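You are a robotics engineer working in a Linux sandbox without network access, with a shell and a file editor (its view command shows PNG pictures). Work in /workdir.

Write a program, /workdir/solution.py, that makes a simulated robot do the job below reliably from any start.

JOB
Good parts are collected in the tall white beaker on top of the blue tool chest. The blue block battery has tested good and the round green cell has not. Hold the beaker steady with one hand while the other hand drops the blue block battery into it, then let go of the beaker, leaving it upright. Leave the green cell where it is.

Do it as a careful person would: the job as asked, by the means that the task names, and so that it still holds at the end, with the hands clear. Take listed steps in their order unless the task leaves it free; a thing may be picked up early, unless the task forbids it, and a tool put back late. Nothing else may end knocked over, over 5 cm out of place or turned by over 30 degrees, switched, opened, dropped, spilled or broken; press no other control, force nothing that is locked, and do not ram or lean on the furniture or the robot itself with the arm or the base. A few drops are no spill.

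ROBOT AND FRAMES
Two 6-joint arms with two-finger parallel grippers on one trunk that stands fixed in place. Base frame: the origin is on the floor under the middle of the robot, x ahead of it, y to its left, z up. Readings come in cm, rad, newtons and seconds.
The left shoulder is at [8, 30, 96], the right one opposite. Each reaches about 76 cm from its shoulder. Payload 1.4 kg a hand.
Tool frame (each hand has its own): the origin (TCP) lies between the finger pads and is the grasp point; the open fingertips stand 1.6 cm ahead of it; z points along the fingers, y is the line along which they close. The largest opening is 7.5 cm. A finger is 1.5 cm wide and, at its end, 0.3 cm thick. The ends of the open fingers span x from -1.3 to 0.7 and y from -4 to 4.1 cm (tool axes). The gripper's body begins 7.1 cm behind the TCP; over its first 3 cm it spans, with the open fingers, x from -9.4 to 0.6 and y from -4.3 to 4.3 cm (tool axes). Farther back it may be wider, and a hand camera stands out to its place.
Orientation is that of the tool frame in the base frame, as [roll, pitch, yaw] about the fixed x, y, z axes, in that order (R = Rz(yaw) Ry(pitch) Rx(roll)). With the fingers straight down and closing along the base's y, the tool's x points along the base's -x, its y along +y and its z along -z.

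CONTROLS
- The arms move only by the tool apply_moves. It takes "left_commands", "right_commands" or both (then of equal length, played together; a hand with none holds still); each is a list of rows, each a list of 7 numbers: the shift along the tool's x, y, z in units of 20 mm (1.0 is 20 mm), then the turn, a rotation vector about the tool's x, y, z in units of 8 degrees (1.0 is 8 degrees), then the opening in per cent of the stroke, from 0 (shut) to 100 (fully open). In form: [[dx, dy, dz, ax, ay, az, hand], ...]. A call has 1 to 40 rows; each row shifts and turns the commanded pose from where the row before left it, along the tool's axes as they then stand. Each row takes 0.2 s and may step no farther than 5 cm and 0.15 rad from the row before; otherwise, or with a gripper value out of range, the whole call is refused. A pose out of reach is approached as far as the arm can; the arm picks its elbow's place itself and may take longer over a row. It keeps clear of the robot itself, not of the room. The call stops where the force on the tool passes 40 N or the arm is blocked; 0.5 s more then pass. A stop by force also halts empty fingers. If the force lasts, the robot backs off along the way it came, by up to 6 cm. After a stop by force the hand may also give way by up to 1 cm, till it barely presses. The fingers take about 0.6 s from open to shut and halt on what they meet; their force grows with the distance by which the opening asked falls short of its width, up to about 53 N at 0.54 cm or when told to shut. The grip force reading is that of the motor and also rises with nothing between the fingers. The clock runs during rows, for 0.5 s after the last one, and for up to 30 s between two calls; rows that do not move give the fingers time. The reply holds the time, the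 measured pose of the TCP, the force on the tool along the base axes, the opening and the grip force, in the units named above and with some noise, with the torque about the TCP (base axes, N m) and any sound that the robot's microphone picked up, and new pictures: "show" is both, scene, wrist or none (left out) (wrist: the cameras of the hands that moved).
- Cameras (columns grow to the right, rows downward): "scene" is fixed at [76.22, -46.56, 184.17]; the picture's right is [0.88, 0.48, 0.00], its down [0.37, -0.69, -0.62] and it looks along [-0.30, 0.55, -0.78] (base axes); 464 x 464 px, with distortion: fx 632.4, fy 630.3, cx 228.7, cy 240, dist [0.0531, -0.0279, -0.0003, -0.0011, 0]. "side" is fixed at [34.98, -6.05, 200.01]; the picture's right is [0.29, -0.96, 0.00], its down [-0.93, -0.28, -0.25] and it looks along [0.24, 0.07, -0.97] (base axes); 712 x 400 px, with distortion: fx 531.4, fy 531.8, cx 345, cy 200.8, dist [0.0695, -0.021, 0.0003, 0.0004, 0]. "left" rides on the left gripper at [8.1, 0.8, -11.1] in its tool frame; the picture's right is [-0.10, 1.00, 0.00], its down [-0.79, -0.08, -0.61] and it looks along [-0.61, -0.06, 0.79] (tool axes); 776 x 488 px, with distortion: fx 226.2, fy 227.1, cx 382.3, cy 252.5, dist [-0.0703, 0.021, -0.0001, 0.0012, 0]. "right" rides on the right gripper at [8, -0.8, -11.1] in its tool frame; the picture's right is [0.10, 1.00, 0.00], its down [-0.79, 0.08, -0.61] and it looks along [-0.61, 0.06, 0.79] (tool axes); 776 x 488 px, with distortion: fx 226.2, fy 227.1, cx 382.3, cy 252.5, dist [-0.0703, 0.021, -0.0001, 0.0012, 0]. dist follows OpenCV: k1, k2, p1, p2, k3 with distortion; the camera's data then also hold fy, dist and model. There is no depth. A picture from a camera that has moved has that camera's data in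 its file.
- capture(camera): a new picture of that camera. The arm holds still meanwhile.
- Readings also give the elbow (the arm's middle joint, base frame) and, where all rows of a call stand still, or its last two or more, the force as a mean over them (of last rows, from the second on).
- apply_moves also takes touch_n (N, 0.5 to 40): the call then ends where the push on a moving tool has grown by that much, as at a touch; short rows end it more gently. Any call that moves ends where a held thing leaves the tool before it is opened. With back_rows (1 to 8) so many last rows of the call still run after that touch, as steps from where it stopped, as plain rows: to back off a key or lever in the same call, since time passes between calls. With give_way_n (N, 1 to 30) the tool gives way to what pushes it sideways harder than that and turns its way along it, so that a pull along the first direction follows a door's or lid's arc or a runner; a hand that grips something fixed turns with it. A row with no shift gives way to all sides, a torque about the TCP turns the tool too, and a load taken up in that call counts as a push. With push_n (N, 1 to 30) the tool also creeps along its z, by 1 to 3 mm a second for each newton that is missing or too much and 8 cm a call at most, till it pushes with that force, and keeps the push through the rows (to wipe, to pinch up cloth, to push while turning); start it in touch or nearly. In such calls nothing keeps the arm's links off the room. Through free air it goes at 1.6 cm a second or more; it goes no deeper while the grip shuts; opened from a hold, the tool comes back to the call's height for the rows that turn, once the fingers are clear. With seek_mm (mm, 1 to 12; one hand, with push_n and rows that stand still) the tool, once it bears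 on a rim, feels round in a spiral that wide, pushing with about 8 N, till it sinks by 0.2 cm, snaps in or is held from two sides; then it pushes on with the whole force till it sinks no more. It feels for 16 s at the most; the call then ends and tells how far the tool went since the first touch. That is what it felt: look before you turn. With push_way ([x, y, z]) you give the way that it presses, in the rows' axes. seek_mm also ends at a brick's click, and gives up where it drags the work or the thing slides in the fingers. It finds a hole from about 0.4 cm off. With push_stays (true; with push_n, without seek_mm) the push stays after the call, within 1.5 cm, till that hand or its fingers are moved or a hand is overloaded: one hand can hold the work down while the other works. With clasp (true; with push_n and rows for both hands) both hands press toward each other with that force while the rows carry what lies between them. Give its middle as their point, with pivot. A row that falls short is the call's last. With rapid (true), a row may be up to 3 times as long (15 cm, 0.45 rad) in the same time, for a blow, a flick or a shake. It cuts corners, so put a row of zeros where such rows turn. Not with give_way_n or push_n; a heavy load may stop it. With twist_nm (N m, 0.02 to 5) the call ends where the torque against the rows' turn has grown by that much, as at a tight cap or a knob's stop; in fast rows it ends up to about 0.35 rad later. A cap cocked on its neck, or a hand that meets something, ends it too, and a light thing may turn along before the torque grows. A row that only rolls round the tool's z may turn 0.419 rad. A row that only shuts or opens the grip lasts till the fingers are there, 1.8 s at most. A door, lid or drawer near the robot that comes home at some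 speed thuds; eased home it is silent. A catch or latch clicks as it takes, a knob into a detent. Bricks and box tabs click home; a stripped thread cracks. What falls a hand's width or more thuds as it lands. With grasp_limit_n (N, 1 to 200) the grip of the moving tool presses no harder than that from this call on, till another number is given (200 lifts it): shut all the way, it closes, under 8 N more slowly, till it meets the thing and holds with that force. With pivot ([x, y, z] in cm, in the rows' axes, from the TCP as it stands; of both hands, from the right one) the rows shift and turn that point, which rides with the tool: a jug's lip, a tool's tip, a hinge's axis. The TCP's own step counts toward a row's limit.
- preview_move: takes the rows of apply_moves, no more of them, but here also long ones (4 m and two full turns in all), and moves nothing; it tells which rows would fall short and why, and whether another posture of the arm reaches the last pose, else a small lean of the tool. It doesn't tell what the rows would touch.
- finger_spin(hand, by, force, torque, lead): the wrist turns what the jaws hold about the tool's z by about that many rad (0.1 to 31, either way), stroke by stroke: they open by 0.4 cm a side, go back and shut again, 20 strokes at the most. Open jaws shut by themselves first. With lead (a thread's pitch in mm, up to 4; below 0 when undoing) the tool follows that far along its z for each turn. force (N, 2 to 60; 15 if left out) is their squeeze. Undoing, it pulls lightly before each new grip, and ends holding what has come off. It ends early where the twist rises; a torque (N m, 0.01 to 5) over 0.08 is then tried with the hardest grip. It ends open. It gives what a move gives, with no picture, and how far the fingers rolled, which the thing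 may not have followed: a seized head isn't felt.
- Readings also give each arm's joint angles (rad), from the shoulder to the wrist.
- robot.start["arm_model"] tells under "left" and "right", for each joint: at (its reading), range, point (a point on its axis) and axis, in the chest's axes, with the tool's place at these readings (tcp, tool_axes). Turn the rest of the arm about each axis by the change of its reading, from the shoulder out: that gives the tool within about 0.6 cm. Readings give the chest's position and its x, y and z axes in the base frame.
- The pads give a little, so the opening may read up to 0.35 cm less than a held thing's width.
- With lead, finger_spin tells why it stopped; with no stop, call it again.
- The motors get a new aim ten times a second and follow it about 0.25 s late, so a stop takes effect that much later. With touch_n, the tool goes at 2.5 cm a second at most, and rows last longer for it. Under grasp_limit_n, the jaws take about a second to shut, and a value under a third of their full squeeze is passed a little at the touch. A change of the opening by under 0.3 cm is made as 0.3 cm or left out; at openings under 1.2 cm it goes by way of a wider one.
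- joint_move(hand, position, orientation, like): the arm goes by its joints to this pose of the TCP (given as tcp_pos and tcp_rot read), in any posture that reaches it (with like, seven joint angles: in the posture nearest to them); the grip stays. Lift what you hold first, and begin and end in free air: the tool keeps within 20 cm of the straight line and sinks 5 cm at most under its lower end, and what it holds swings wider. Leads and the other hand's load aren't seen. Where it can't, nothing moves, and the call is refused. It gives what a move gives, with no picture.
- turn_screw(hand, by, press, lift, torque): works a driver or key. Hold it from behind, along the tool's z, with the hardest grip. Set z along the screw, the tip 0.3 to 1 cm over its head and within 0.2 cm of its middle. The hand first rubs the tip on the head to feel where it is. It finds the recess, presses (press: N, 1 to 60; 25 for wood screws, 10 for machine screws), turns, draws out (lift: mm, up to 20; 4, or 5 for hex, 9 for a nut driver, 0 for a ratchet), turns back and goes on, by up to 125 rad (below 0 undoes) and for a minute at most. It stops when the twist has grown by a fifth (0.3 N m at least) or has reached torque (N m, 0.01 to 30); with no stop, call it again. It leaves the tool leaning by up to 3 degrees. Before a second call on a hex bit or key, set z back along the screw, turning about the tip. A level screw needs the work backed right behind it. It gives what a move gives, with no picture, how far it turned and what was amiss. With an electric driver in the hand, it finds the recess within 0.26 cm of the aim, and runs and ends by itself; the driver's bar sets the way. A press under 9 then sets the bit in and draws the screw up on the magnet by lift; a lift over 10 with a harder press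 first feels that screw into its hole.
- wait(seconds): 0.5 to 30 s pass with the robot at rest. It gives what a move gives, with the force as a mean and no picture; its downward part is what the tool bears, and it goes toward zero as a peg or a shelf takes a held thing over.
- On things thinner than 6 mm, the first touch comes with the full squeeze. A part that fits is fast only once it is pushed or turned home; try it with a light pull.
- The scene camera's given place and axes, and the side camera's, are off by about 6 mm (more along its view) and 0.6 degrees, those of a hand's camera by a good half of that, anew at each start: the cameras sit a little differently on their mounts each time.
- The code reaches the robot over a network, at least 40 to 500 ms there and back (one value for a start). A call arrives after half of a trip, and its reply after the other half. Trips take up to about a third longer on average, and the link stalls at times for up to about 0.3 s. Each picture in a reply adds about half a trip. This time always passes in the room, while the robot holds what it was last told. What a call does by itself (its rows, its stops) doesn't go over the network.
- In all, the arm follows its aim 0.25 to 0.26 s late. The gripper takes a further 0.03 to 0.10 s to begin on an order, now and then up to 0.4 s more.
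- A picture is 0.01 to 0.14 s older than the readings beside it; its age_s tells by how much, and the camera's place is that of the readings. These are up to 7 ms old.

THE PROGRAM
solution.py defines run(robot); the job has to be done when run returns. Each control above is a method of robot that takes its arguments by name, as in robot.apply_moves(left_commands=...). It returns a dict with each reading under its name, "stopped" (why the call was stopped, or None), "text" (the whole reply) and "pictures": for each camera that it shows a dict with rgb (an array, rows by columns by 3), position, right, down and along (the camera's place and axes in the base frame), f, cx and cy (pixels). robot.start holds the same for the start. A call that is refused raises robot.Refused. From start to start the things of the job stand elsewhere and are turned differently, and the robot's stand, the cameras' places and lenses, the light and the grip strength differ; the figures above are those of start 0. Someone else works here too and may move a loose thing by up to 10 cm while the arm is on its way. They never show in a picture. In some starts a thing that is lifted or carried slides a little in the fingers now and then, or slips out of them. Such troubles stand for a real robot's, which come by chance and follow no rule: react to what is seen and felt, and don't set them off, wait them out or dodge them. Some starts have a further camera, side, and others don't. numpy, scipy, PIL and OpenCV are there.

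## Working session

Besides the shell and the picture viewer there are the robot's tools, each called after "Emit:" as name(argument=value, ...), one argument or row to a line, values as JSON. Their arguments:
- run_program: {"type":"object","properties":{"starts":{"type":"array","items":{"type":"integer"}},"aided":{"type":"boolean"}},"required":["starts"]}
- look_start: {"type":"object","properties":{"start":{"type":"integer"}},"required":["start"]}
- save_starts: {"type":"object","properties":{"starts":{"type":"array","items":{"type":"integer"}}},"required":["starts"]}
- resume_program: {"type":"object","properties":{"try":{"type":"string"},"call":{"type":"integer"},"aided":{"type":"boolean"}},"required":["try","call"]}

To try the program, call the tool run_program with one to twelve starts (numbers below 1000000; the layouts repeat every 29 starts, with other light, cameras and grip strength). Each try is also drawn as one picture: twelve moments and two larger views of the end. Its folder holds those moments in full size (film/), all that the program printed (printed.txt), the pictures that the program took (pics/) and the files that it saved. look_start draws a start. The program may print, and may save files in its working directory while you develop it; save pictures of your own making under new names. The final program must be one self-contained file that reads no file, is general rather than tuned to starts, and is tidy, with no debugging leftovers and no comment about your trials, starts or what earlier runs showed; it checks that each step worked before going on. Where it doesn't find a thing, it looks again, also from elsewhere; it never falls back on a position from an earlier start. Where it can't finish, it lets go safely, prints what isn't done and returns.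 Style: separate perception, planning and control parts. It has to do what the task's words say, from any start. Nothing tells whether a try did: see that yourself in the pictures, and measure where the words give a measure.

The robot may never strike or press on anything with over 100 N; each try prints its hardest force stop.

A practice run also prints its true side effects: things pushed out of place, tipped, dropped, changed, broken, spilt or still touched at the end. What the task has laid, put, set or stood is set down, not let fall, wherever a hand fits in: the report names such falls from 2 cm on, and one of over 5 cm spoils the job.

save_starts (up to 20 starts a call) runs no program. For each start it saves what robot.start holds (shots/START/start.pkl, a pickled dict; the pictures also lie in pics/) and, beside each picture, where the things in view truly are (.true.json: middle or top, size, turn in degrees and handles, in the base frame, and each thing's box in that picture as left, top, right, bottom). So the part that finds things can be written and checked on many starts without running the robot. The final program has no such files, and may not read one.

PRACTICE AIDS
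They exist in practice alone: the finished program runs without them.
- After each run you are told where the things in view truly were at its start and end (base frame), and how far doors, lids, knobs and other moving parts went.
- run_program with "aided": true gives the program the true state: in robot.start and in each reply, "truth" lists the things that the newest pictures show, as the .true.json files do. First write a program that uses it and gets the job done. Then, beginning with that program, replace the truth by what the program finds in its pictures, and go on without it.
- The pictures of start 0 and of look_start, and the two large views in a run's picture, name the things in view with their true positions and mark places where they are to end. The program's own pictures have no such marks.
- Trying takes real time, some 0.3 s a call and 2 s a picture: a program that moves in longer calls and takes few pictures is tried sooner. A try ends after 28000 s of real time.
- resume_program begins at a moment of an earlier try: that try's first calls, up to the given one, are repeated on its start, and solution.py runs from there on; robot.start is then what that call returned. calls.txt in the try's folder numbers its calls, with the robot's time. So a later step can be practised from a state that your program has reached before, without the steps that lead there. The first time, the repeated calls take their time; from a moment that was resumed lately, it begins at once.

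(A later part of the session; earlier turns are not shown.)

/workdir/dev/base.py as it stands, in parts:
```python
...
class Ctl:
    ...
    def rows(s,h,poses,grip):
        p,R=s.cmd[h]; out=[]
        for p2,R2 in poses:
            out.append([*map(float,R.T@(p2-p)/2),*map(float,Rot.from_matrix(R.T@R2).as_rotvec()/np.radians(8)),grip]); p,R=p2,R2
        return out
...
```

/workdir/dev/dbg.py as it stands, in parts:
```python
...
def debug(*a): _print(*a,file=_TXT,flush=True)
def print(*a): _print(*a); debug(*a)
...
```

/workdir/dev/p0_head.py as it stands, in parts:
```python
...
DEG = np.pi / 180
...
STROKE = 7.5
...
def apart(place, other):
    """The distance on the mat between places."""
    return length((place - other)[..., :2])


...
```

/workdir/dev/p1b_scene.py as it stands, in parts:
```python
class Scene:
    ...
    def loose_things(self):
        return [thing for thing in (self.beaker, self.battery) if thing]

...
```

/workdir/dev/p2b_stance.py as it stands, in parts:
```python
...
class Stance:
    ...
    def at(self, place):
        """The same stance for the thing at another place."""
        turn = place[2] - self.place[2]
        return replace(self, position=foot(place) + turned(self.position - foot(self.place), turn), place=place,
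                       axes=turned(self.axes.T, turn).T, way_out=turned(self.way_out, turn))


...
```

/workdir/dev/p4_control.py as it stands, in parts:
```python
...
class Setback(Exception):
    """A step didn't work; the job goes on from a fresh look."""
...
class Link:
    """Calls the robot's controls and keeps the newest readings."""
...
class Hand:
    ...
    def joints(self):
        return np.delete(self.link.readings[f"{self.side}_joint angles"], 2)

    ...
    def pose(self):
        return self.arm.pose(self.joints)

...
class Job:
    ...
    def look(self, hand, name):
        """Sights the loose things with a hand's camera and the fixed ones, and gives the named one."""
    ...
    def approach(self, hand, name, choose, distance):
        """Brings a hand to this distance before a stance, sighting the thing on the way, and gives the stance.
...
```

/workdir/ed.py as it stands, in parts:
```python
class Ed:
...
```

```bash
cd /workdir && cat dev/p4_control.py
```

```text
# ======================================================================================
# Control
# ======================================================================================

class Setback(Exception):
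    """A step didn't work; the job goes on from a fresh look."""


class Impasse(Setback):
    """The job can't go on as the things stand."""


class Link:
    """Calls the robot's controls and keeps the newest readings."""

    def __init__(self, robot):
        self.robot, self.readings = robot, dict(robot.start)

    def call(self, control, **arguments):
        try:
            reply = getattr(self.robot, control)(**arguments)
        except self.robot.Refused as refusal:
            raise Setback(f"{control} was refused: {refusal}") from refusal
        self.readings.update(reply)
        if reply.get("stopped"):
            raise Setback(f"a move was stopped: {reply['stopped']}")
        return reply


class Hand:
    """Drives one arm along paths given as joint readings, leading each joint by its friction and sag."""
    ROW_TIME, ROW_SHIFT, ROW_TURN = 0.2, 2.0, 8 * DEG
    FRICTION = np.array([0.19, 0.68, 0.3, 0.47, 0.45, 0.38]) * DEG
    SAG = np.array([0, -0.15, -0.1, -0.1, 0, 0]) * DEG

    def __init__(self, link, side):
        self.link, self.side = link, side
        self.arm = Arm(side, link.readings["arm_model"][side], link.readings["chest position"])
        self.opening = STROKE       # as told; width is as measured
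        self.stance = None          # the stance that the hand is in or on its last stretch to
        self.settle()

    @property
    def joints(self):
        return np.delete(self.link.readings[f"{self.side}_joint angles"], 2)

    @property
    def width(self):
        return self.link.readings[f"{self.side}_gripper_width"]

    def pose(self):
        return self.arm.pose(self.joints)

    def balls(self):
        return self.arm.balls(self.joints, self.width)

    def settle(self):
        """Starts afresh from where the arm is."""
        self.goal = self.aim = self.joints
        self.slack, self.trim = np.zeros(6), np.zeros(3)

    def send(self, steps, **options):
        """Plays steps (shift and turn, in tool axes) with the present opening."""
        rows = np.c_[steps[:, :3] / self.ROW_SHIFT, steps[:, 3:] / self.ROW_TURN,
                     np.full(len(steps), np.clip(100 * self.opening / STROKE, 0, 100))]
        try:
            for part in np.array_split(rows, -(-len(rows) // 40)):
                self.link.call("apply_moves", **{f"{self.side}_commands": part.tolist()}, **options)
        except Setback:
            self.settle()
            raise

    def steps_along(self, path):
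        positions, axes = self.arm.read_pose(path)
        return np.c_[np.einsum("nij,ni->nj", axes[:-1], np.diff(positions, axis=0)),
                     Rotation.from_matrix(transposed(axes[:-1]) @ axes[1:]).as_rotvec()]

    def follow(self, waypoints, speed):
        """Moves through joint waypoints at about this speed (cm/s), easing in and out."""
        corners = np.array([self.goal, *waypoints])
        path = np.vstack([np.linspace(a, b, 30, endpoint=False) for a, b in zip(corners, corners[1:])] + [corners[-1]])
        steps = self.steps_along(path)
        times = np.r_[0, np.cumsum(np.maximum(length(steps[:, :3]), 30 * length(steps[:, 3:])) / speed + 1e-9)]
        share = np.linspace(0, 1, int(1.3 * times[-1] / self.ROW_TIME) + 3)
        share -= 0.3 * np.sin(2 * np.pi * share) / (2 * np.pi)
        rows = np.stack([np.interp(np.r_[share, 1] * times[-1], times, joint) for joint in path.T], 1)
        aims = [self.aim]
        for before, row in zip(rows, rows[1:]):
            self.slack = np.clip(self.slack + 8 * (row - before), -self.FRICTION, self.FRICTION)
            aims.append(row + self.slack + self.SAG)
        self.send(self.steps_along(np.array(aims)))
        self.goal, self.aim = corners[-1], aims[-1]
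        if length(self.arm.pose(self.goal)[0] - self.pose()[0]) > 3:
            self.send(self.steps_along(np.array(aims[::-1])))
            self.settle()
            raise Setback(f"the {self.side} hand didn't get where it was sent")

    def glide(self, position, axes, tolerance=np.inf, speed=4.0):
        """A short straight move, corrected till it ends within the tolerance; gives how far off it ends."""
        for attempt in range(3):
            start, start_axes = self.arm.pose(self.goal)
            turn = Rotation.from_matrix(start_axes.T @ axes).as_rotvec()
            share = np.linspace(0, 1, 5)[1:, None]
            self.follow(self.arm.solve(start + share * (position + self.trim - start),
                                       start_axes @ Rotation.from_rotvec(share * turn).as_matrix())[0], speed)
            miss = position - self.pose()[0]
            debug('glide', self.side, attempt, 'err', -miss, 'trim', self.trim, self.link.readings[self.side + '_force'])
            self.trim = np.clip(0.8 * self.trim + 0.6 * miss, -1, 1)
            if length(miss) < tolerance:
                break
        return length(miss)

    def set_opening(self, opening):
        self.opening = opening
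        self.send(np.zeros((4, 6)))

    def grip(self, force):
        self.opening = 0.0
        self.send(np.zeros((5, 6)), grasp_limit_n=force)


class Job:
    """The steps of the job, each checked before the next."""
    ROUNDS = 14
    BEAKER_PLAY = 2.5                                       # how far from its place the beaker may be left
    RIM_FORCE, BATTERY_FORCE = 18.0, 40.0
    RIM_WIDTH, BATTERY_WIDTH = (0.12, 1.2), (1.2, 5.3)      # what the opening reads when they are held

    def __init__(self, robot):
        self.link = Link(robot)
        self.hands = {side: Hand(self.link, side) for side in SIDES}
        self.scene = Scene({side: hand.arm for side, hand in self.hands.items()})
        self.fixed_cameras = [name for name in ("scene", "side") if name in robot.start["pictures"]]
        self.holder = self.carrier = None       # the hands on the beaker and on the battery
        self.pick = self.carried = None         # the stance that the battery was taken in, and the battery then
        self.mover = self.taken_at = None       # the hand that moved the beaker, and its place when last taken
        self.earlier_shift = np.zeros(3)        # how far it was moved before that
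        self.attempt = None                     # the arm and the stance that are being tried
        self.dropped = False

    # ---- looking

    def views(self, names):
        pictures = {name: self.link.call("capture", camera=name)["pictures"][name] for name in names}
        postures = {side: (hand.joints, hand.width) for side, hand in self.hands.items()}
        return [self.scene.view(name, picture, postures) for name, picture in pictures.items()]

    def look(self, hand, name):
        """Sights the loose things with a hand's camera and the fixed ones, and gives the named one."""
        views = self.views([*self.fixed_cameras, hand.side])
        seen, hidden = self.scene.update(views, [thing.name for thing in self.scene.loose_things()])
        self.scene.find_cell(views)
        debug_look(self, hand, name, seen)
        if name not in seen | hidden and not (name == "beaker" and self.holder):
            raise Setback(f"the {name} isn't where it was")
        return getattr(self.scene, name)

    def find_chest(self):
        """Finds the chest, if need be after drawing the hands back and up to see better."""
        views = self.views(self.fixed_cameras)
        self.scene.find_chest(views)
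        for swing in (0.0, 0.4, -0.4):
            if not self.scene.chest:
                for hand in self.hands.values():
                    hand.follow(blind_rise(hand.arm, hand.goal, swing), 10)
                views = self.views([*self.fixed_cameras, *SIDES])
                self.scene.find_chest(views)
        if not self.scene.chest:
            raise Impasse("the tool chest isn't to be seen")
        self.scene.update(views, ("beaker",))

    def survey(self):
        """Looks over the mat with every camera, from other places too while it isn't as expected."""
        free = [hand for hand in self.hands.values() if hand is not self.holder]
        for number in range(3):
            for hand in free:
                self.withdraw(hand, number)
            views = self.views([*self.fixed_cameras, *(hand.side for hand in free)])
            seen = self.scene.update(views, ("beaker", "battery"))[0]
            self.scene.find_cell(views)
            debug_look(self, None, '', seen)
            if ("beaker" in seen or self.holder) and ("battery" in seen) != self.dropped:
                break
        if "battery" not in seen:
            self.scene.forget_battery()
        return seen

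    # ---- moving

    def other_hand(self, hand):
        return self.hands[other(hand.side)]

    def gap_function(self, hand):
        obstacles = [self.other_hand(hand).balls(), cell_balls(self.scene.cell)]
        if self.scene.battery:
            obstacles.append(battery_balls(self.scene.battery))
        return gap_function(hand.arm, self.scene, np.vstack(obstacles), max(hand.opening, hand.width),
                            load_of(self.pick, self.carried) if hand is self.carrier else None)

    def travel(self, hand, position, axes):
        """Takes a hand to a pose by a route that keeps clear of everything."""
        goal, gap_of = hand.arm.solve(position + hand.trim, axes)[0], self.gap_function(hand)
        for margin in (4.0, 2.5, 1.5, 0.8):
            waypoints = route(hand.arm, hand.goal, goal, gap_of, margin)
            if waypoints:
                debug('route', hand.side, len(waypoints), margin)
                return hand.follow(waypoints, 9 if hand is self.carrier else 14)
        raise Setback(f"the {hand.side} hand has no free route")

    def withdraw(self, hand, number=0):
        """Takes an empty hand back to where it is out of the way and overlooks the mat."""
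        position, axes = lookout(hand.arm, self.scene, number)
        if length(position - hand.pose()[0]) > 3:
            self.travel(hand, position, axes)
        if hand.opening < STROKE:
            hand.set_opening(STROKE)

    def approach(self, hand, name, choose, distance):
        """Brings a hand to this distance before a stance, sighting the thing on the way, and gives the stance.

        choose() gives the stance, and a new one where things have moved or the hand's camera can't place the hand.
        """
        stance, near, placed = choose(), False, False
        for _ in range(7):
            if not stance:
                break
            self.attempt = hand.arm, stance
            if hand is not self.carrier:
                hand.opening = stance.opening
            position, axes = stance.backed(distance)
            self.travel(hand, position if near else stand_off(hand.arm, position, axes, self.gap_function(hand)), axes)
            before = self.scene.loose_things()
            stance = stance.at(self.look(hand, name).place)
            placed = placed or hand.side in self.scene.aligned
            if any(map(has_moved, before, self.scene.loose_things())):
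                stance, near, placed = choose(), False, False
            elif not near:
                near = True
            elif placed:
                hand.stance = stance
                return stance
            else:
                hand.arm.shun(stance)
                stance, near = choose(), False
        raise Setback(f"the {hand.side} hand can't get at the {name}")

    def leave(self, hand):
        """Backs a hand out of its stance; it lets go first of anything but a carried battery."""
        stance = hand.stance
        if hand is not self.carrier:
            hand.set_opening(stance.opening)
        if hand is self.holder:
            self.earlier_shift, self.holder = self.beaker_shift(), None
        position, axes = hand.pose()
        hand.stance = None
        hand.glide(position + max(4.5 - dot(position - stance.position, stance.way_out), 1) * stance.way_out, axes)

    # ---- the beaker

    def holds_beaker(self, hand):
        return hand.opening == 0 and self.RIM_WIDTH[0] < hand.width < self.RIM_WIDTH[1]

    def take_beaker(self, hand, planned):
        """Pinches the beaker's wall at the rim."""
        layout = self.scene.loose_things()

        def choose():
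            return None if any(map(has_moved, layout, self.scene.loose_things())) else planned

        pinch = self.approach(hand, "beaker", choose, 4.0)
        hand.glide(*pinch.backed(2.4))
        beaker = self.look(hand, "beaker")
        if apart(beaker.place, pinch.place) > 1:
            raise Setback("the beaker has been moved")
        hand.stance = pinch.at(beaker.place)
        if hand.glide(*hand.stance.backed(0), 0.4, speed=3) > 1:
            raise Setback("the fingers don't get down over the rim")
        hand.grip(self.RIM_FORCE)
        debug('pinch width', hand.width, self.link.readings[hand.side + '_grip_force'], 'expected', pinch.opening - 1.9, 'tilt', np.arccos(-pinch.axes[2, 2]) / DEG)
        if not self.holds_beaker(hand):
            raise Setback("the fingers missed the beaker's wall")
        self.holder, self.mover, self.taken_at, self.attempt = hand, self.mover or hand, beaker.place, None
        self.look(hand, "beaker")

    def carry_beaker(self, place):
        """Moves the held beaker to a place, lifted just clear of the mat."""
        hand, shift = self.holder, (place - self.scene.beaker.place) * [1, 1, 0]
        position, axes = hand.pose()
        for step in (1.2 * UP, 1.2 * UP + shift):
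            hand.glide(position + step, axes, speed=3)
        hand.stance = hand.stance.at(hand.stance.place + shift)
        hand.glide(position + shift - 0.1 * UP, axes, 0.4, speed=2)
        self.scene.expect(Beaker(place))
        self.look(hand, "beaker")
        if not self.holds_beaker(hand):
            raise Setback("the beaker slipped out of the fingers")

    def beaker_shift(self):
        """How far the robot has moved the beaker in all."""
        return self.earlier_shift + (self.scene.beaker.place - self.taken_at if self.holder else 0)

    def release_beaker(self):
        """Lets go of the beaker, back in its old place if it has come far from there."""
        hand, shift = self.holder, self.beaker_shift()
        position, axes = hand.pose()
        if length(shift) > self.BEAKER_PLAY and hand.arm.solve(position - shift, axes, spare=0)[1]:
            self.carry_beaker(self.scene.beaker.place - shift)
        self.leave(hand)

    # ---- the battery

    def holds_battery(self, hand):
        return hand.opening == 0 and self.BATTERY_WIDTH[0] < hand.width < self.BATTERY_WIDTH[1]

    def choose_pick(self, hand):
        return Planner(self.scene).pick(hand.side, self.other_hand(hand).balls())

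    def take_battery(self, hand):
        """Takes the battery and lifts it clear of the mat."""
        pick = self.approach(hand, "battery", lambda: self.choose_pick(hand), 5.0)
        if hand.glide(*pick.backed(0), 0.5) > 1.2:
            raise Setback("the fingers don't get around the battery")
        hand.grip(self.BATTERY_FORCE)
        debug('battery width', hand.width, 'tilt', np.arccos(-pick.axes[2, 2]) / DEG, 'cost', pick.cost)
        if not self.holds_battery(hand):
            raise Setback("the fingers missed the battery")
        position, axes = hand.pose()
        self.carrier, self.carried, self.pick = hand, self.scene.battery, replace(pick, position=position, axes=axes)
        self.scene.forget_battery()
        hand.stance, self.attempt, self.dropped = None, None, False
        hand.glide(*self.pick.lifted())
        self.check_load()

    def check_load(self):
        if not self.holds_battery(self.carrier):
            raise Setback("the battery slipped out of the fingers")

    def set_down_battery(self, place):
        """Sets the carried battery on the mat at a place."""
        hand, down = self.carrier, self.pick.at(place)
        self.travel(hand, *down.lifted())
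        self.look(hand, "chest")
        if apart(self.scene.beaker.place, place) < RIM_RADIUS + 1.5:
            raise Setback("the beaker stands where the battery was to go")
        hand.stance = down
        hand.glide(down.position - 0.1 * UP, down.axes, 0.4, speed=2.5)
        self.check_load()
        self.carrier = None
        self.scene.expect(replace(self.carried, place=place))
        self.leave(hand)

    def drop_battery(self):
        """Brings the battery into the mouth of the held beaker and lets go of it."""
        hand, load = self.carrier, load_of(self.pick, self.carried)

        def choose():
            return Planner(self.scene).drop(hand.side, load, hand.width, self.holder.balls())

        drop = self.approach(hand, "beaker", choose, 4.0)
        hand.glide(*drop.backed(0), 0.5)
        self.look(hand, "beaker")
        self.check_load()
        debug('room in mouth', self.room_in_mouth(), 'cost', drop.cost, 'tilt', np.arccos(-drop.axes[2, 2]) / DEG)
        if self.room_in_mouth() < 0.2:
            raise Setback("the battery isn't over the beaker's mouth")
        if not self.holds_beaker(self.holder):
            raise Setback("the beaker slipped out of the fingers")
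        self.carrier, self.attempt, self.dropped = None, None, True
        self.leave(hand)
        self.withdraw(hand)

    def room_in_mouth(self):
        return room_in_mouth(load_balls(load_of(self.pick, self.carried), *self.carrier.pose()), self.scene.beaker)

    # ---- the whole job

    def work(self):
        """Goes on from where the job stands; tells whether it is done."""
        if not self.scene.chest:
            self.find_chest()
        seen = self.survey()
        if self.holder:
            if "battery" in seen:
                self.collect()
            self.release_beaker()
        elif "beaker" not in seen:
            raise Impasse("the beaker isn't to be seen standing")
        elif "battery" in seen:
            self.carry_out(Planner(self.scene).plan())
        elif not self.dropped:
            raise Impasse("the battery isn't to be seen on the chest")
        elif length(self.beaker_shift()) > self.BEAKER_PLAY + 1:
            self.take_beaker(self.mover, Planner(self.scene).pinch(self.mover.side))
            self.release_beaker()
        else:
            return True
        return False

    def carry_out(self, plan):
        debug(plan and (plan.holder, plan.cost, 'relay', plan.relay and plan.relay.place, 'shift', plan.held_at - plan.pinch.place))
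        if not plan:
            raise Impasse("the things stand out of the hands' reach")
        hand = self.hands[plan.holder]
        if plan.relay:
            self.take_battery(hand)
            self.set_down_battery(relay_place(self.pick, plan.relay))
            return
        self.take_beaker(hand, plan.pinch)
        self.collect()
        self.release_beaker()

    def collect(self):
        """Has the free hand drop the battery into the held beaker, unless another hold serves much better."""
        grip = Stance(*self.holder.pose(), UP, 0, 0, self.scene.beaker.place)
        plan = Planner(self.scene, (self.holder.side, grip)).plan()
        debug('held plan', plan and (plan.cost, plan.held_at - grip.place))
        if not plan or plan.cost > 10 and plan.cost > cost_of(Planner(self.scene).plan()) + 8:
            return
        if apart(plan.held_at, grip.place) > 0:
            self.mover = self.holder
            self.carry_beaker(plan.held_at)
        self.take_battery(self.other_hand(self.holder))
        self.drop_battery()

    def recover(self):
        """After a setback, brings the hands into the clear; only a beaker that is well held stays in hand."""
        self.link.call("wait", seconds=1.0)
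        if self.attempt:
            (arm, stance), self.attempt = self.attempt, None
            arm.shun(stance)
        if self.carrier and not self.holds_battery(self.carrier):
            self.dropped = self.room_in_mouth() > -2
            self.carrier = None
        for hand in self.hands.values():
            if hand.stance and not (hand is self.holder and self.holds_beaker(hand)):
                self.leave(hand)
        if self.carrier:
            self.set_down_battery(self.pick.place)

    def run(self):
        """Works till the job is done; gives what stands in the way if it can't be."""
        troubles, upset = [], False
        for _ in range(self.ROUNDS):
            try:
                if upset:
                    self.recover()
                upset = False
                if self.work():
                    return None
            except Setback as setback:
                print(f"Setback: {setback}.")
                troubles, upset = troubles + [setback], True
                if sum(isinstance(trouble, Impasse) for trouble in troubles) > 1:
                    break
        self.let_go()
        return str(troubles[-1]) if troubles else "the steps didn't lead to the end"

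    def let_go(self):
        """Sets down and lets go of what is held and draws the hands back, as far as that works."""
        for _ in range(3):
            try:
                self.recover()
                if self.holder:
                    self.release_beaker()
                for hand in self.hands.values() if self.scene.chest else ():
                    self.withdraw(hand)
                return
            except Setback as setback:
                print(f"Setback: {setback}.")


def run(robot):
    job = Job(robot)
    obstacle = job.run()
    if not obstacle:
        print("Done: the battery is in the beaker, which stands upright and free.")
    elif job.dropped:
        print(f"Not done: the battery was dropped in, but the beaker isn't known to be as it should ({obstacle}).")
    else:
        print(f"Not done: the battery isn't in the beaker ({obstacle}).")
```

```bash
cd /workdir && cat dev/dbg.py; cat ed.py; cat sm.py
```

```text
np.set_printoptions(precision=2,suppress=True,linewidth=220)
import pickle as _pk
_LOG=[]
_TXT=open('log.txt','w'); _print=print
def debug(*a): _print(*a,file=_TXT,flush=True)
def print(*a): _print(*a); debug(*a)
def _truth(r):
    th=r.get('truth'); 
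    if th is None: return None
    return th['things'] if isinstance(th,dict) else th
def debug_look(job,hand,name,seen):
    S=job.scene; r=job.link.readings; o=f"t={r['time']:.0f} look {hand.side if hand else 'all'} {name} seen {''.join(sorted(s[:3] for s in seen))}: "
    for t in (S.beaker,S.battery):
        if t: o+=f"{t.name[:3]} {t.place[:2]} "+(f"{t.place[2]/DEG:.0f} {t.size[2]} " if t.name=='battery' else '')
    f=getattr(S,'lastfit',None)
    if f: o+=' '.join(f'{k[0][:2]}.{k[1][:3]} {f.met[k]}/{f.in_view[k]}' for k in f.met)
    if _truth(r): o+=' TRUE '+' '.join(f"{t['name'][-7:]} {t['centre']} y{t['yaw']:.0f} t{t['tilt']}" for t in _truth(r) if t['name'] in('water beaker','block battery'))
    debug(o)
_acc=Scene.accept
def _accept(s,fit,things): s.lastfit=fit; _acc(s,fit,things)
Scene.accept=_accept
_view=Scene.view
def _v(s,name,picture,postures):
    p=dict(picture); p['rgb']=cv2.imencode('.png',np.asarray(p['rgb'],np.uint8))[1]
    v=_view(s,name,picture,postures); v.id=len(_LOG); _LOG.append(('view',name,p,postures,_truth(_JOB.link.readings),_JOB.link.readings['time'])); return v
Scene.view=_v
def _wrap(n):
    f=getattr(Scene,n)
    def g(s,*a):
        if n=='expect': _LOG.append((n,a[0].name,a[0].place,getattr(a[0],'size',None)))
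        else: _LOG.append((n,*([[v.id for v in a[0]],*a[1:]] if a else [])))
        return f(s,*a)
    setattr(Scene,n,g)
for _n in ('update','find_chest','find_cell','expect','forget_battery'): _wrap(_n)
_init=Job.__init__
def _i(s,robot):
    global _JOB; _JOB=s; _init(s,robot)
    if NO_SIDE: s.fixed_cameras=['scene']
    _LOG.append(('start',{k:v for k,v in robot.start.items() if k!='pictures'}))
Job.__init__=_i
_call=Link.call
def _c(s,control,**a):
    try: return _call(s,control,**a)
    finally:
        h=[l for l in s.readings.get('text','').split('\n') if l.startswith('heard')]
        if h: debug(f"t={s.readings['time']:.0f}",*h)
Link.call=_c
_run=run
def run(robot):
    try: _run(robot)
    finally: _pk.dump(_LOG,open('log.pkl','wb'))
class Ed:
    def __init__(s,p): s.p='/workdir/dev/'+p; s.s=open(s.p).read()
    def __enter__(s): return s
    def __call__(s,a,b,cnt=1):
        assert s.s.count(a)==cnt,(a,s.s.count(a)); s.s=s.s.replace(a,b)
    def __exit__(s,t,*a):
        if t is None: open(s.p,'w').write(s.s)
import sys,re
for r in sys.argv[1:]:
    print('==',r)
    for l in open(f'runs/{r}/log.txt'):
        l=l.rstrip()
        if l.startswith('route') and l.endswith('4.0'): continue
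        if l.startswith('glide'):
            m=re.search(r'glide (\w+) (\d) err \[(.*?)\]',l); e=[float(x) for x in m.group(3).split()]
            if m.group(2)=='0' and max(map(abs,e))<0.7: continue
        l=l.replace('np.float64','').replace('battery','bat').replace('beaker','bkr')
        l=re.sub(r'(\d\.\d\d)\d+',r'\1',l); l=re.sub(r' \w\w\.che \d+/\d+','',l); l=re.sub(r' +',' ',l)
        print(l[:210])
```

```bash
cd /workdir && cat rp.py && grep -n "look" runs/018_start114/log.txt | cut -c1-260 | head -14
```

```text
from lib import *
def replay(run,want=(),s=1,verbose=True,crop=None,hook=None):
    L=pickle.load(open(f'runs/{run}/log.pkl','rb')); S=Scene(arms_of(L[0][1])); V={}; ims=[]; acc=S.accept
    def accept(fit,things): S.lastfit=fit; acc(fit,things)
    S.accept=accept
    for k,e in enumerate(L):
        if e[0]=='view':
            p=dict(e[2]); p['rgb']=cv2.imdecode(p['rgb'],1); v=S.view(e[1],p,e[3]); v.rgb=p['rgb']; v.t=e[5]; v.truth=e[4]; v.postures=e[3]; V[k]=v
        elif e[0]=='find_chest': S.find_chest([V[i] for i in e[1]])
        elif e[0]=='find_cell': S.find_cell([V[i] for i in e[1]])
        elif e[0]=='forget_battery': S.forget_battery()
        elif e[0]=='expect': S.expect(Beaker(e[2]) if e[1]=='beaker' else Battery(e[2],e[3]))
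        elif e[0]=='update':
            vs=[V[i] for i in e[1]]; S.lastfit=None
            if hook: hook(S,vs,e[2],k)
            seen,hid=S.update(vs,e[2]); f=S.lastfit
            if verbose: print(k,'t=%.0f'%vs[-1].t,[v.name for v in vs],''.join(sorted(x[:3] for x in seen)),*(t.place[:2] for t in (S.beaker,S.battery) if t),S.battery and S.battery.size[2],' '.join(f'{q[0][:2]}.{q[1][:3]} {f.met[q]}/{f.in_view[q]}' for q in f.met) if f else '-')
            if k in want:
                for v in vs: ims.append((f'{k} {v.name}',draw(v,v.rgb,v.pose(S.belief[v.name]),[S.chest,S.beaker,S.battery],s)))
    return S,ims
if __name__=='__main__':
    want=eval(sys.argv[2]) if len(sys.argv)>2 else ()
    S,ims=replay(sys.argv[1],want)
    if ims: cv2.imwrite('v/m.png',mont(ims,2,776,488)[...,::-1])
3:t=13 look all  seen batbeache: bea [50.2  36.62] bat [55.04 18.97] 132 4.45 sc.che 25/31 sc.bea 69/70 sc.bat 15/18 le.che 24/48 le.bea 64/65 le.bat 16/24 ri.che 62/92 ri.bea 53/67 ri.bat 31/32 TRUE battery [55.5, 19.0, 98.4] y-46 t0  beaker [50.5, 36.6, 102.
6:t=27 look left beaker seen batbeache: bea [50.27 36.62] bat [55.13 18.93] 132 4.45 sc.che 20/25 sc.bea 52/59 sc.bat 0/0 le.che 11/34 le.bea 50/60 le.bat 20/23 TRUE battery [55.5, 19.0, 98.4] y-46 t0  beaker [50.5, 36.6, 102.5] y133 t0
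8:t=34 look left beaker seen batbeache: bea [50.28 36.58] bat [55.13 18.87] 132 4.45 sc.che 16/21 sc.bea 35/41 sc.bat 0/0 le.che 11/33 le.bea 53/63 le.bat 19/24 TRUE battery [55.5, 19.0, 98.4] y-46 t0  beaker [50.5, 36.6, 102.5] y133 t0
10:t=42 look left beaker seen batbeache: bea [50.31 36.53] bat [55.18 18.82] 131 4.45 sc.che 11/16 sc.bea 31/34 sc.bat 0/0 le.che 11/33 le.bea 55/64 le.bat 19/24 TRUE battery [55.5, 19.0, 98.4] y-46 t0  beaker [50.5, 36.6, 102.5] y133 t0
13:t=53 look left beaker seen batbeache: bea [50.24 36.75] bat [55.16 18.81] 131 4.45 sc.che 14/19 sc.bea 33/35 sc.bat 0/0 le.che 8/30 le.bea 53/59 le.bat 17/24 TRUE battery [55.5, 19.0, 98.4] y-46 t0  beaker [50.4, 36.9, 102.5] y132 t0
18:t=71 look left beaker seen batbeache: bea [47.8 33.4] bat [55.24 18.78] 132 4.45 sc.che 17/22 sc.bea 31/36 sc.bat 0/0 le.che 9/34 le.bea 51/63 le.bat 15/25 TRUE battery [55.5, 19.0, 98.4] y-46 t0  beaker [48.0, 33.5, 102.6] y132 t1
20:t=84 look right battery seen batbeache: bea [47.56 33.16] bat [54.9  18.63] 132 4.45 sc.che 17/22 sc.bea 33/35 sc.bat 0/0 ri.che 27/50 ri.bea 40/50 ri.bat 31/32 TRUE battery [55.5, 19.0, 98.4] y-46 t0  beaker [48.0, 33.4, 102.6] y132 t1
22:t=90 look right battery seen batbeache: bea [47.59 33.03] bat [57.55 21.17] 99 4.45 sc.che 17/22 sc.bea 31/35 sc.bat 0/0 ri.che 8/56 ri.bea 33/45 ri.bat 18/20 TRUE battery [55.5, 19.0, 98.4] y-46 t0  beaker [48.0, 33.4, 102.6] y132 t1
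24:t=98 look right battery seen batbeache: bea [47.62 32.98] bat [56.79 20.52] 38 2.55 sc.che 17/22 sc.bea 30/34 sc.bat 0/0 ri.che 7/32 ri.bea 38/44 ri.bat 19/22 TRUE battery [55.5, 19.0, 98.4] y-46 t0  beaker [48.0, 33.4, 102.6] y132 t1
27:t=112 look all  seen batbeache: bea [47.55 32.96] bat [54.68 18.38] 129 4.45 sc.che 17/22 sc.bea 31/35 sc.bat 0/0 ri.che 63/92 ri.bea 41/65 ri.bat 31/32 TRUE battery [55.5, 19.0, 98.4] y-46 t0  beaker [48.0, 33.4, 102.6] y132 t1
30:t=121 look right battery seen batbeache: bea [47.55 32.94] bat [54.73 18.42] 130 4.45 sc.che 17/22 sc.bea 30/34 sc.bat 0/0 ri.che 10/50 ri.bea 37/51 ri.bat 24/26 TRUE battery [55.5, 19.0, 98.4] y-46 t0  beaker [48.0, 33.3, 102.6] y132 t1
32:t=126 look right battery seen batbeache: bea [47.56 32.9 ] bat [54.81 18.39] 131 4.45 sc.che 17/22 sc.bea 32/36 sc.bat 0/0 ri.che 7/11 ri.bea 27/45 ri.bat 13/17 TRUE battery [55.5, 19.0, 98.4] y-46 t0  beaker [48.0, 33.3, 102.6] y132 t1
37:t=143 look right beaker seen beache: bea [47.58 32.87] sc.che 18/22 sc.bea 30/34 TRUE battery [46.2, 28.4, 118.7] y-16 t23  beaker [48.0, 33.3, 102.6] y132 t1
39:t=147 look right beaker seen beache: bea [47.59 32.85] sc.che 17/22 sc.bea 29/34 ri.che 0/0 ri.bea 18/20 TRUE battery [47.2, 31.1, 114.8] y-16 t24  beaker [48.0, 33.3, 102.6] y132 t1
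```

```bash
cd /workdir && python3 rp.py 018_start114 "()" | cut -c1-200
```

```text
3 t=0 ['scene'] beache [50.45 36.32] None sc.che 18/24 sc.bea 69/70
7 t=13 ['scene', 'left', 'right'] batbeache [50.2  36.62] [55.04 18.97] 4.45 sc.che 25/31 sc.bea 69/70 sc.bat 15/18 le.che 24/48 le.bea 64/65 le.bat 16/24 ri.che 62/92 ri.bea 53/67 ri.bat 31/32
11 t=27 ['scene', 'left'] batbeache [50.27 36.62] [55.13 18.93] 4.45 sc.che 20/25 sc.bea 52/59 sc.bat 0/0 le.che 11/34 le.bea 50/60 le.bat 20/23
15 t=34 ['scene', 'left'] batbeache [50.28 36.58] [55.13 18.87] 4.45 sc.che 16/21 sc.bea 35/41 sc.bat 0/0 le.che 11/33 le.bea 53/63 le.bat 19/24
19 t=42 ['scene', 'left'] batbeache [50.31 36.53] [55.18 18.82] 4.45 sc.che 11/16 sc.bea 31/34 sc.bat 0/0 le.che 11/33 le.bea 55/64 le.bat 19/24
23 t=53 ['scene', 'left'] batbeache [50.24 36.75] [55.16 18.81] 4.45 sc.che 14/19 sc.bea 33/35 sc.bat 0/0 le.che 8/30 le.bea 53/59 le.bat 17/24
28 t=71 ['scene', 'left'] batbeache [47.8 33.4] [55.24 18.78] 4.45 sc.che 17/22 sc.bea 31/36 sc.bat 0/0 le.che 9/34 le.bea 51/63 le.bat 15/25
32 t=84 ['scene', 'right'] batbeache [47.56 33.16] [54.9  18.63] 4.45 sc.che 17/22 sc.bea 33/35 sc.bat 0/0 ri.che 27/50 ri.bea 40/50 ri.bat 31/32
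36 t=90 ['scene', 'right'] batbeache [47.59 33.03] [57.55 21.17] 4.45 sc.che 17/22 sc.bea 31/35 sc.bat 0/0 ri.che 8/56 ri.bea 33/45 ri.bat 18/20
40 t=98 ['scene', 'right'] batbeache [47.62 32.98] [56.79 20.52] 2.55 sc.che 17/22 sc.bea 30/34 sc.bat 0/0 ri.che 7/32 ri.bea 38/44 ri.bat 19/22
44 t=112 ['scene', 'right'] batbeache [47.55 32.96] [54.68 18.38] 4.45 sc.che 17/22 sc.bea 31/35 sc.bat 0/0 ri.che 63/92 ri.bea 41/65 ri.bat 31/32
48 t=121 ['scene', 'right'] batbeache [47.55 32.94] [54.73 18.42] 4.45 sc.che 17/22 sc.bea 30/34 sc.bat 0/0 ri.che 10/50 ri.bea 37/51 ri.bat 24/26
52 t=126 ['scene', 'right'] batbeache [47.56 32.9 ] [54.81 18.39] 4.45 sc.che 17/22 sc.bea 32/36 sc.bat 0/0 ri.che 7/11 ri.bea 27/45 ri.bat 13/17
57 t=143 ['scene', 'right'] beache [47.58 32.87] None sc.che 18/22 sc.bea 30/34
61 t=147 ['scene', 'right'] beache [47.59 32.85] None sc.che 17/22 sc.bea 29/34 ri.che 0/0 ri.bea 18/20
65 t=155 ['scene', 'right'] beache [47.58 32.83] None sc.che 17/22 sc.bea 29/34 ri.che 1/8 ri.bea 32/32
70 t=176 ['scene', 'left'] beache [50.22 36.61] None sc.che 14/19 sc.bea 32/37 le.che 10/31 le.bea 42/61
75 t=188 ['scene', 'left', 'right'] beache [50.21 36.75] None sc.che 26/31 sc.bea 69/70 le.che 21/45 le.bea 61/63 ri.che 64/93 ri.bea 55/66
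```

```bash
cd /workdir && python3 rp.py 018_start114 "(32,36,40)" >/dev/null; python3 -c "
import cv2;print(cv2.imread('v/m.png').shape)"
```

```text
(1464, 1552, 3)
```

View /workdir/v/m.png

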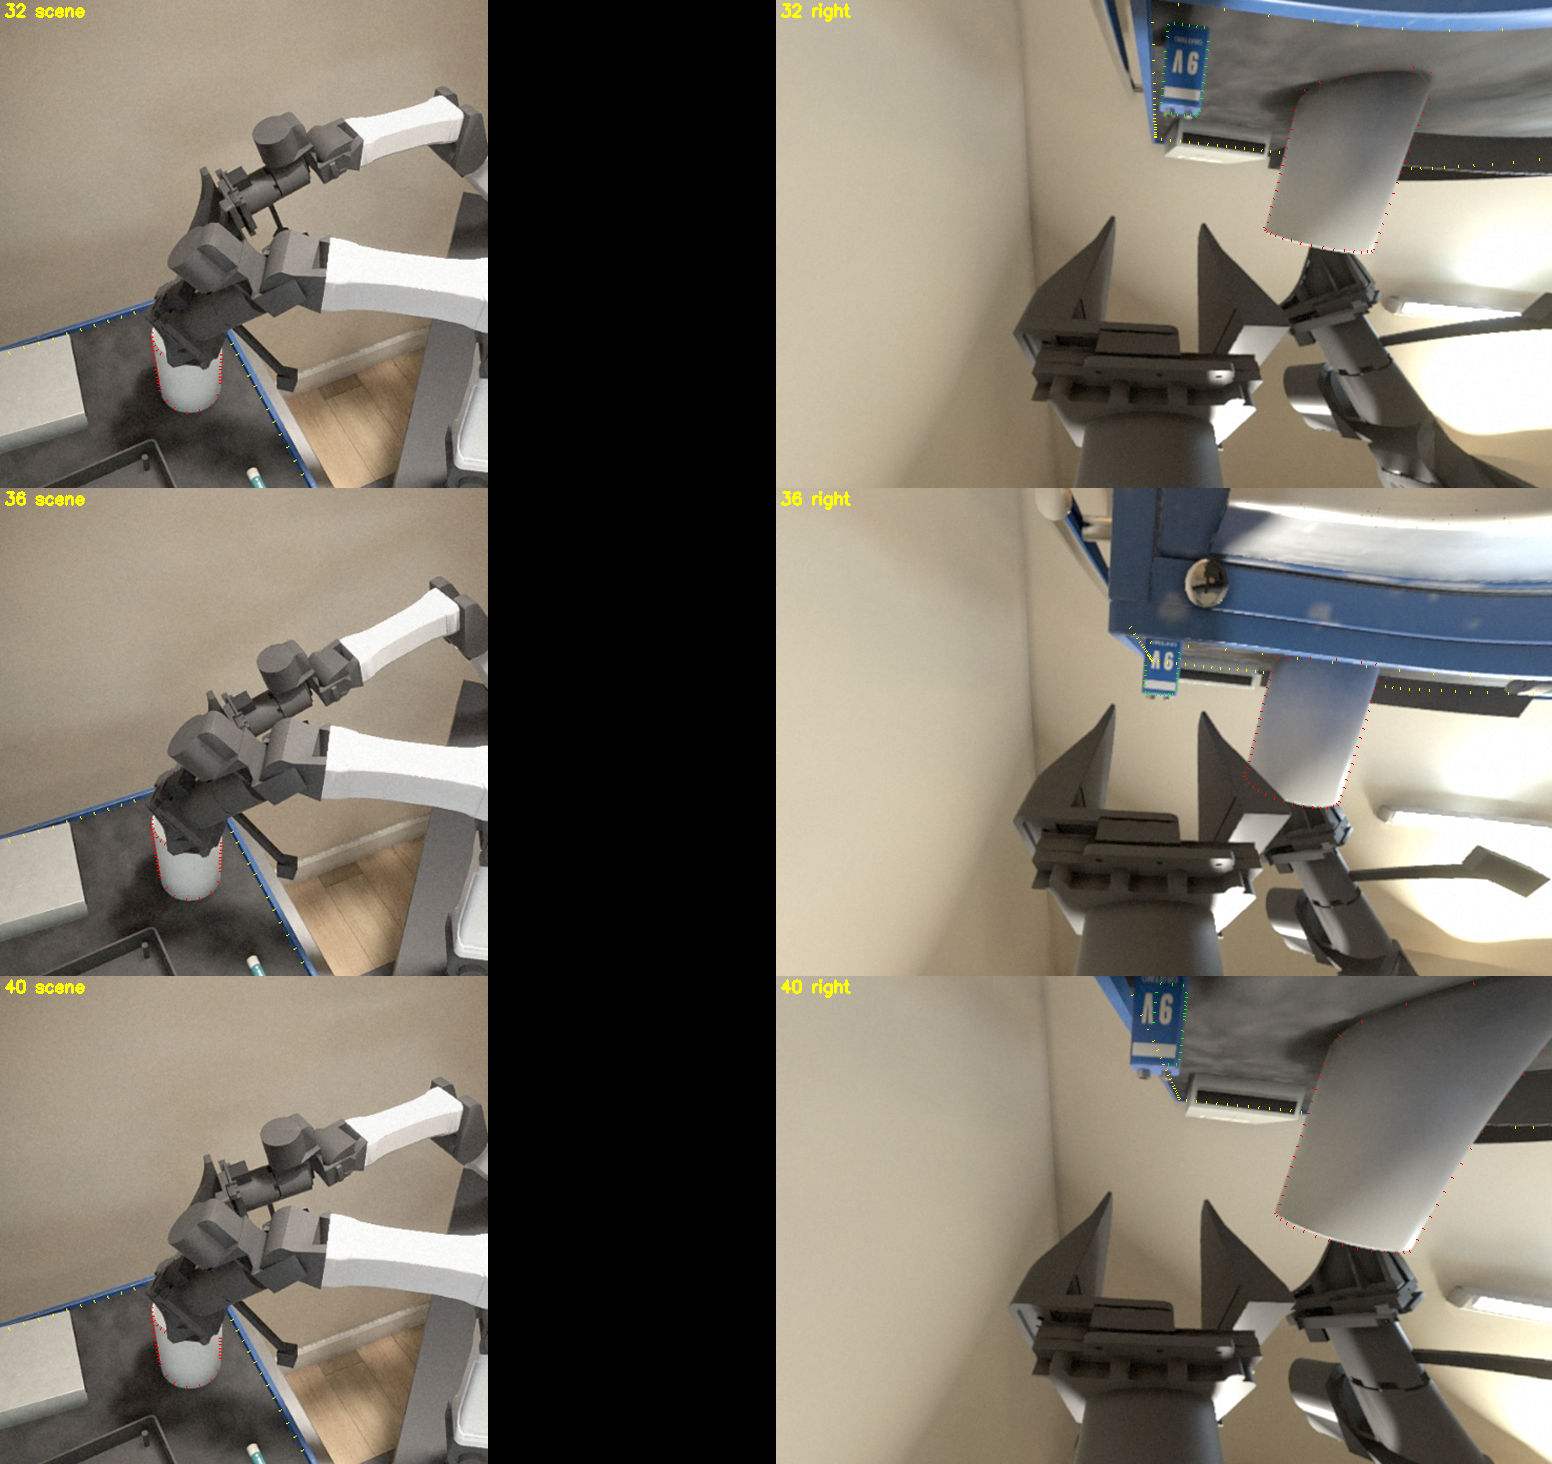

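```bash
cd /workdir && mkdir -p old/c6 && cp dev/*.py old/c6/ && python3 - <<'E'
from ed import Ed
with Ed('p3_route.py') as r:
    r('''    """Whether a thing stands so differently from before that a stance has to be chosen anew."""
    return (apart(now.place, before.place) > 1.2
            or isinstance(now, Battery) and (now.size != before.size or abs(now.place[2] - before.place[2]) > 10 * DEG))
''','''    """Whether a thing stands so differently from before that the plan has to be made anew."""
    return apart(now.place, before.place) > 1.3 or isinstance(now, Battery) and now.size != before.size
''')
with Ed('p4_control.py') as r:
    r('''        choose() gives the stance, and a new one where things have moved or the hand's camera can't place the hand.
''','''        choose() gives the stance, and a new one where the thing is turned or the hand's camera can't place the hand.
''')
    r('''            before = self.scene.loose_things()
            stance = stance.at(self.look(hand, name).place)
            placed = placed or hand.side in self.scene.aligned
            if any(map(has_moved, before, self.scene.loose_things())):
                stance, near, placed = choose(), False, False
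''','''            before, yaw = self.scene.loose_things(), stance.place[2]
            stance = stance.at(self.look(hand, name).place)
            if any(map(has_moved, before, self.scene.loose_things())):
                raise Setback("the things don't stand as they did")
            placed = placed or hand.side in self.scene.aligned
            if abs(stance.place[2] - yaw) > 10 * DEG:
                stance, near = choose(), False
''')
    r('''        layout = self.scene.loose_things()

        def choose():
            return None if any(map(has_moved, layout, self.scene.loose_things())) else planned

        pinch = self.approach(hand, "beaker", choose, 4.0)
''','''        pinch = self.approach(hand, "beaker", lambda: planned, 4.0)
''')
E
cat >> dev/dbg.py <<'E'
# practice only: let the battery fall once while it is carried, to exercise the recovery
_call2=Link.call; _slip={'n':None,'done':False}
def _c2(s,control,**a):
    J=globals().get('_JOB')
    if SLIP and J is not None and getattr(J,'carrier',None) and control=='apply_moves' and not _slip['done']:
        h=J.carrier; key=h.side+'_commands'
        if key in a:
            if _slip['n'] is None:
                rng=np.random.default_rng(int(abs(h.joints[1])*1e6)); _slip['n']=rng.choice([0,1,1,1,1,2]); _slip['f']=rng.uniform(0.3,0.95)
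            if _slip['n']>0: _slip['n']-=1
            else:
                _slip['done']=True; rows=a[key]; k=max(1,int(len(rows)*_slip['f']))
                _call2(s,control,**{key:rows[:k]+[[0]*6+[100*(h.width+0.8)/STROKE]]*3+[[0]*7]*5})
                debug('FAKE SLIP at',h.pose()[0],'width',h.width)
                raise Setback('practice slip')
    return _call2(s,control,**a)
Link.call=_c2
E
cat > build.sh <<'E'
cd /workdir; cat dev/p0_head.py dev/p1_percep.py dev/p1b_scene.py dev/p2_plan.py dev/p2b_stance.py dev/p3_route.py dev/p4_control.py dev/dbg.py > solution.py; echo "NO_SIDE=${1:-False}; SLIP=${2:-False}" >> solution.py; python3 -m py_compile solution.py
E
sh build.sh False True; tail -2 solution.py; grep -n "place\[2\]" dev/p*.py | head -30
```

```text
Link.call=_c2
NO_SIDE=False; SLIP=True
dev/p1_percep.py:54:        return turned(points - foot(self.place), -self.place[2])
dev/p1_percep.py:64:        return (turned(local, self.place[2]) + self.place) * [1, 1, 0]
dev/p1_percep.py:132:        return foot(self.place) + turned(local, self.place[2])
dev/p2_plan.py:125:    return with_radius(foot(battery.place) + turned(local, battery.place[2]), 1.1)
dev/p2b_stance.py:19:        turn = place[2] - self.place[2]
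dev/p2b_stance.py:103:    bearing = battery.place[2] + quarter * np.pi / 2 + skew
dev/p2b_stance.py:269:            off_square = (down.place[2] - dropper.bearing_to(down.place) + np.pi / 4) % (np.pi / 2) - np.pi / 4
dev/p2b_stance.py:289:        stances = [pick.at(np.r_[place[:2], arm.bearing_to(place) + swing + pick.place[2] - azimuth(pick.axes[:, 2])])
dev/p3_route.py:103:    return np.r_[down.place[:2], taken.place[2] + azimuth(down.axes[:, 2]) - azimuth(taken.axes[:, 2])]
dev/p4_control.py:232:            before, yaw = self.scene.loose_things(), stance.place[2]
dev/p4_control.py:237:            if abs(stance.place[2] - yaw) > 10 * DEG:
```

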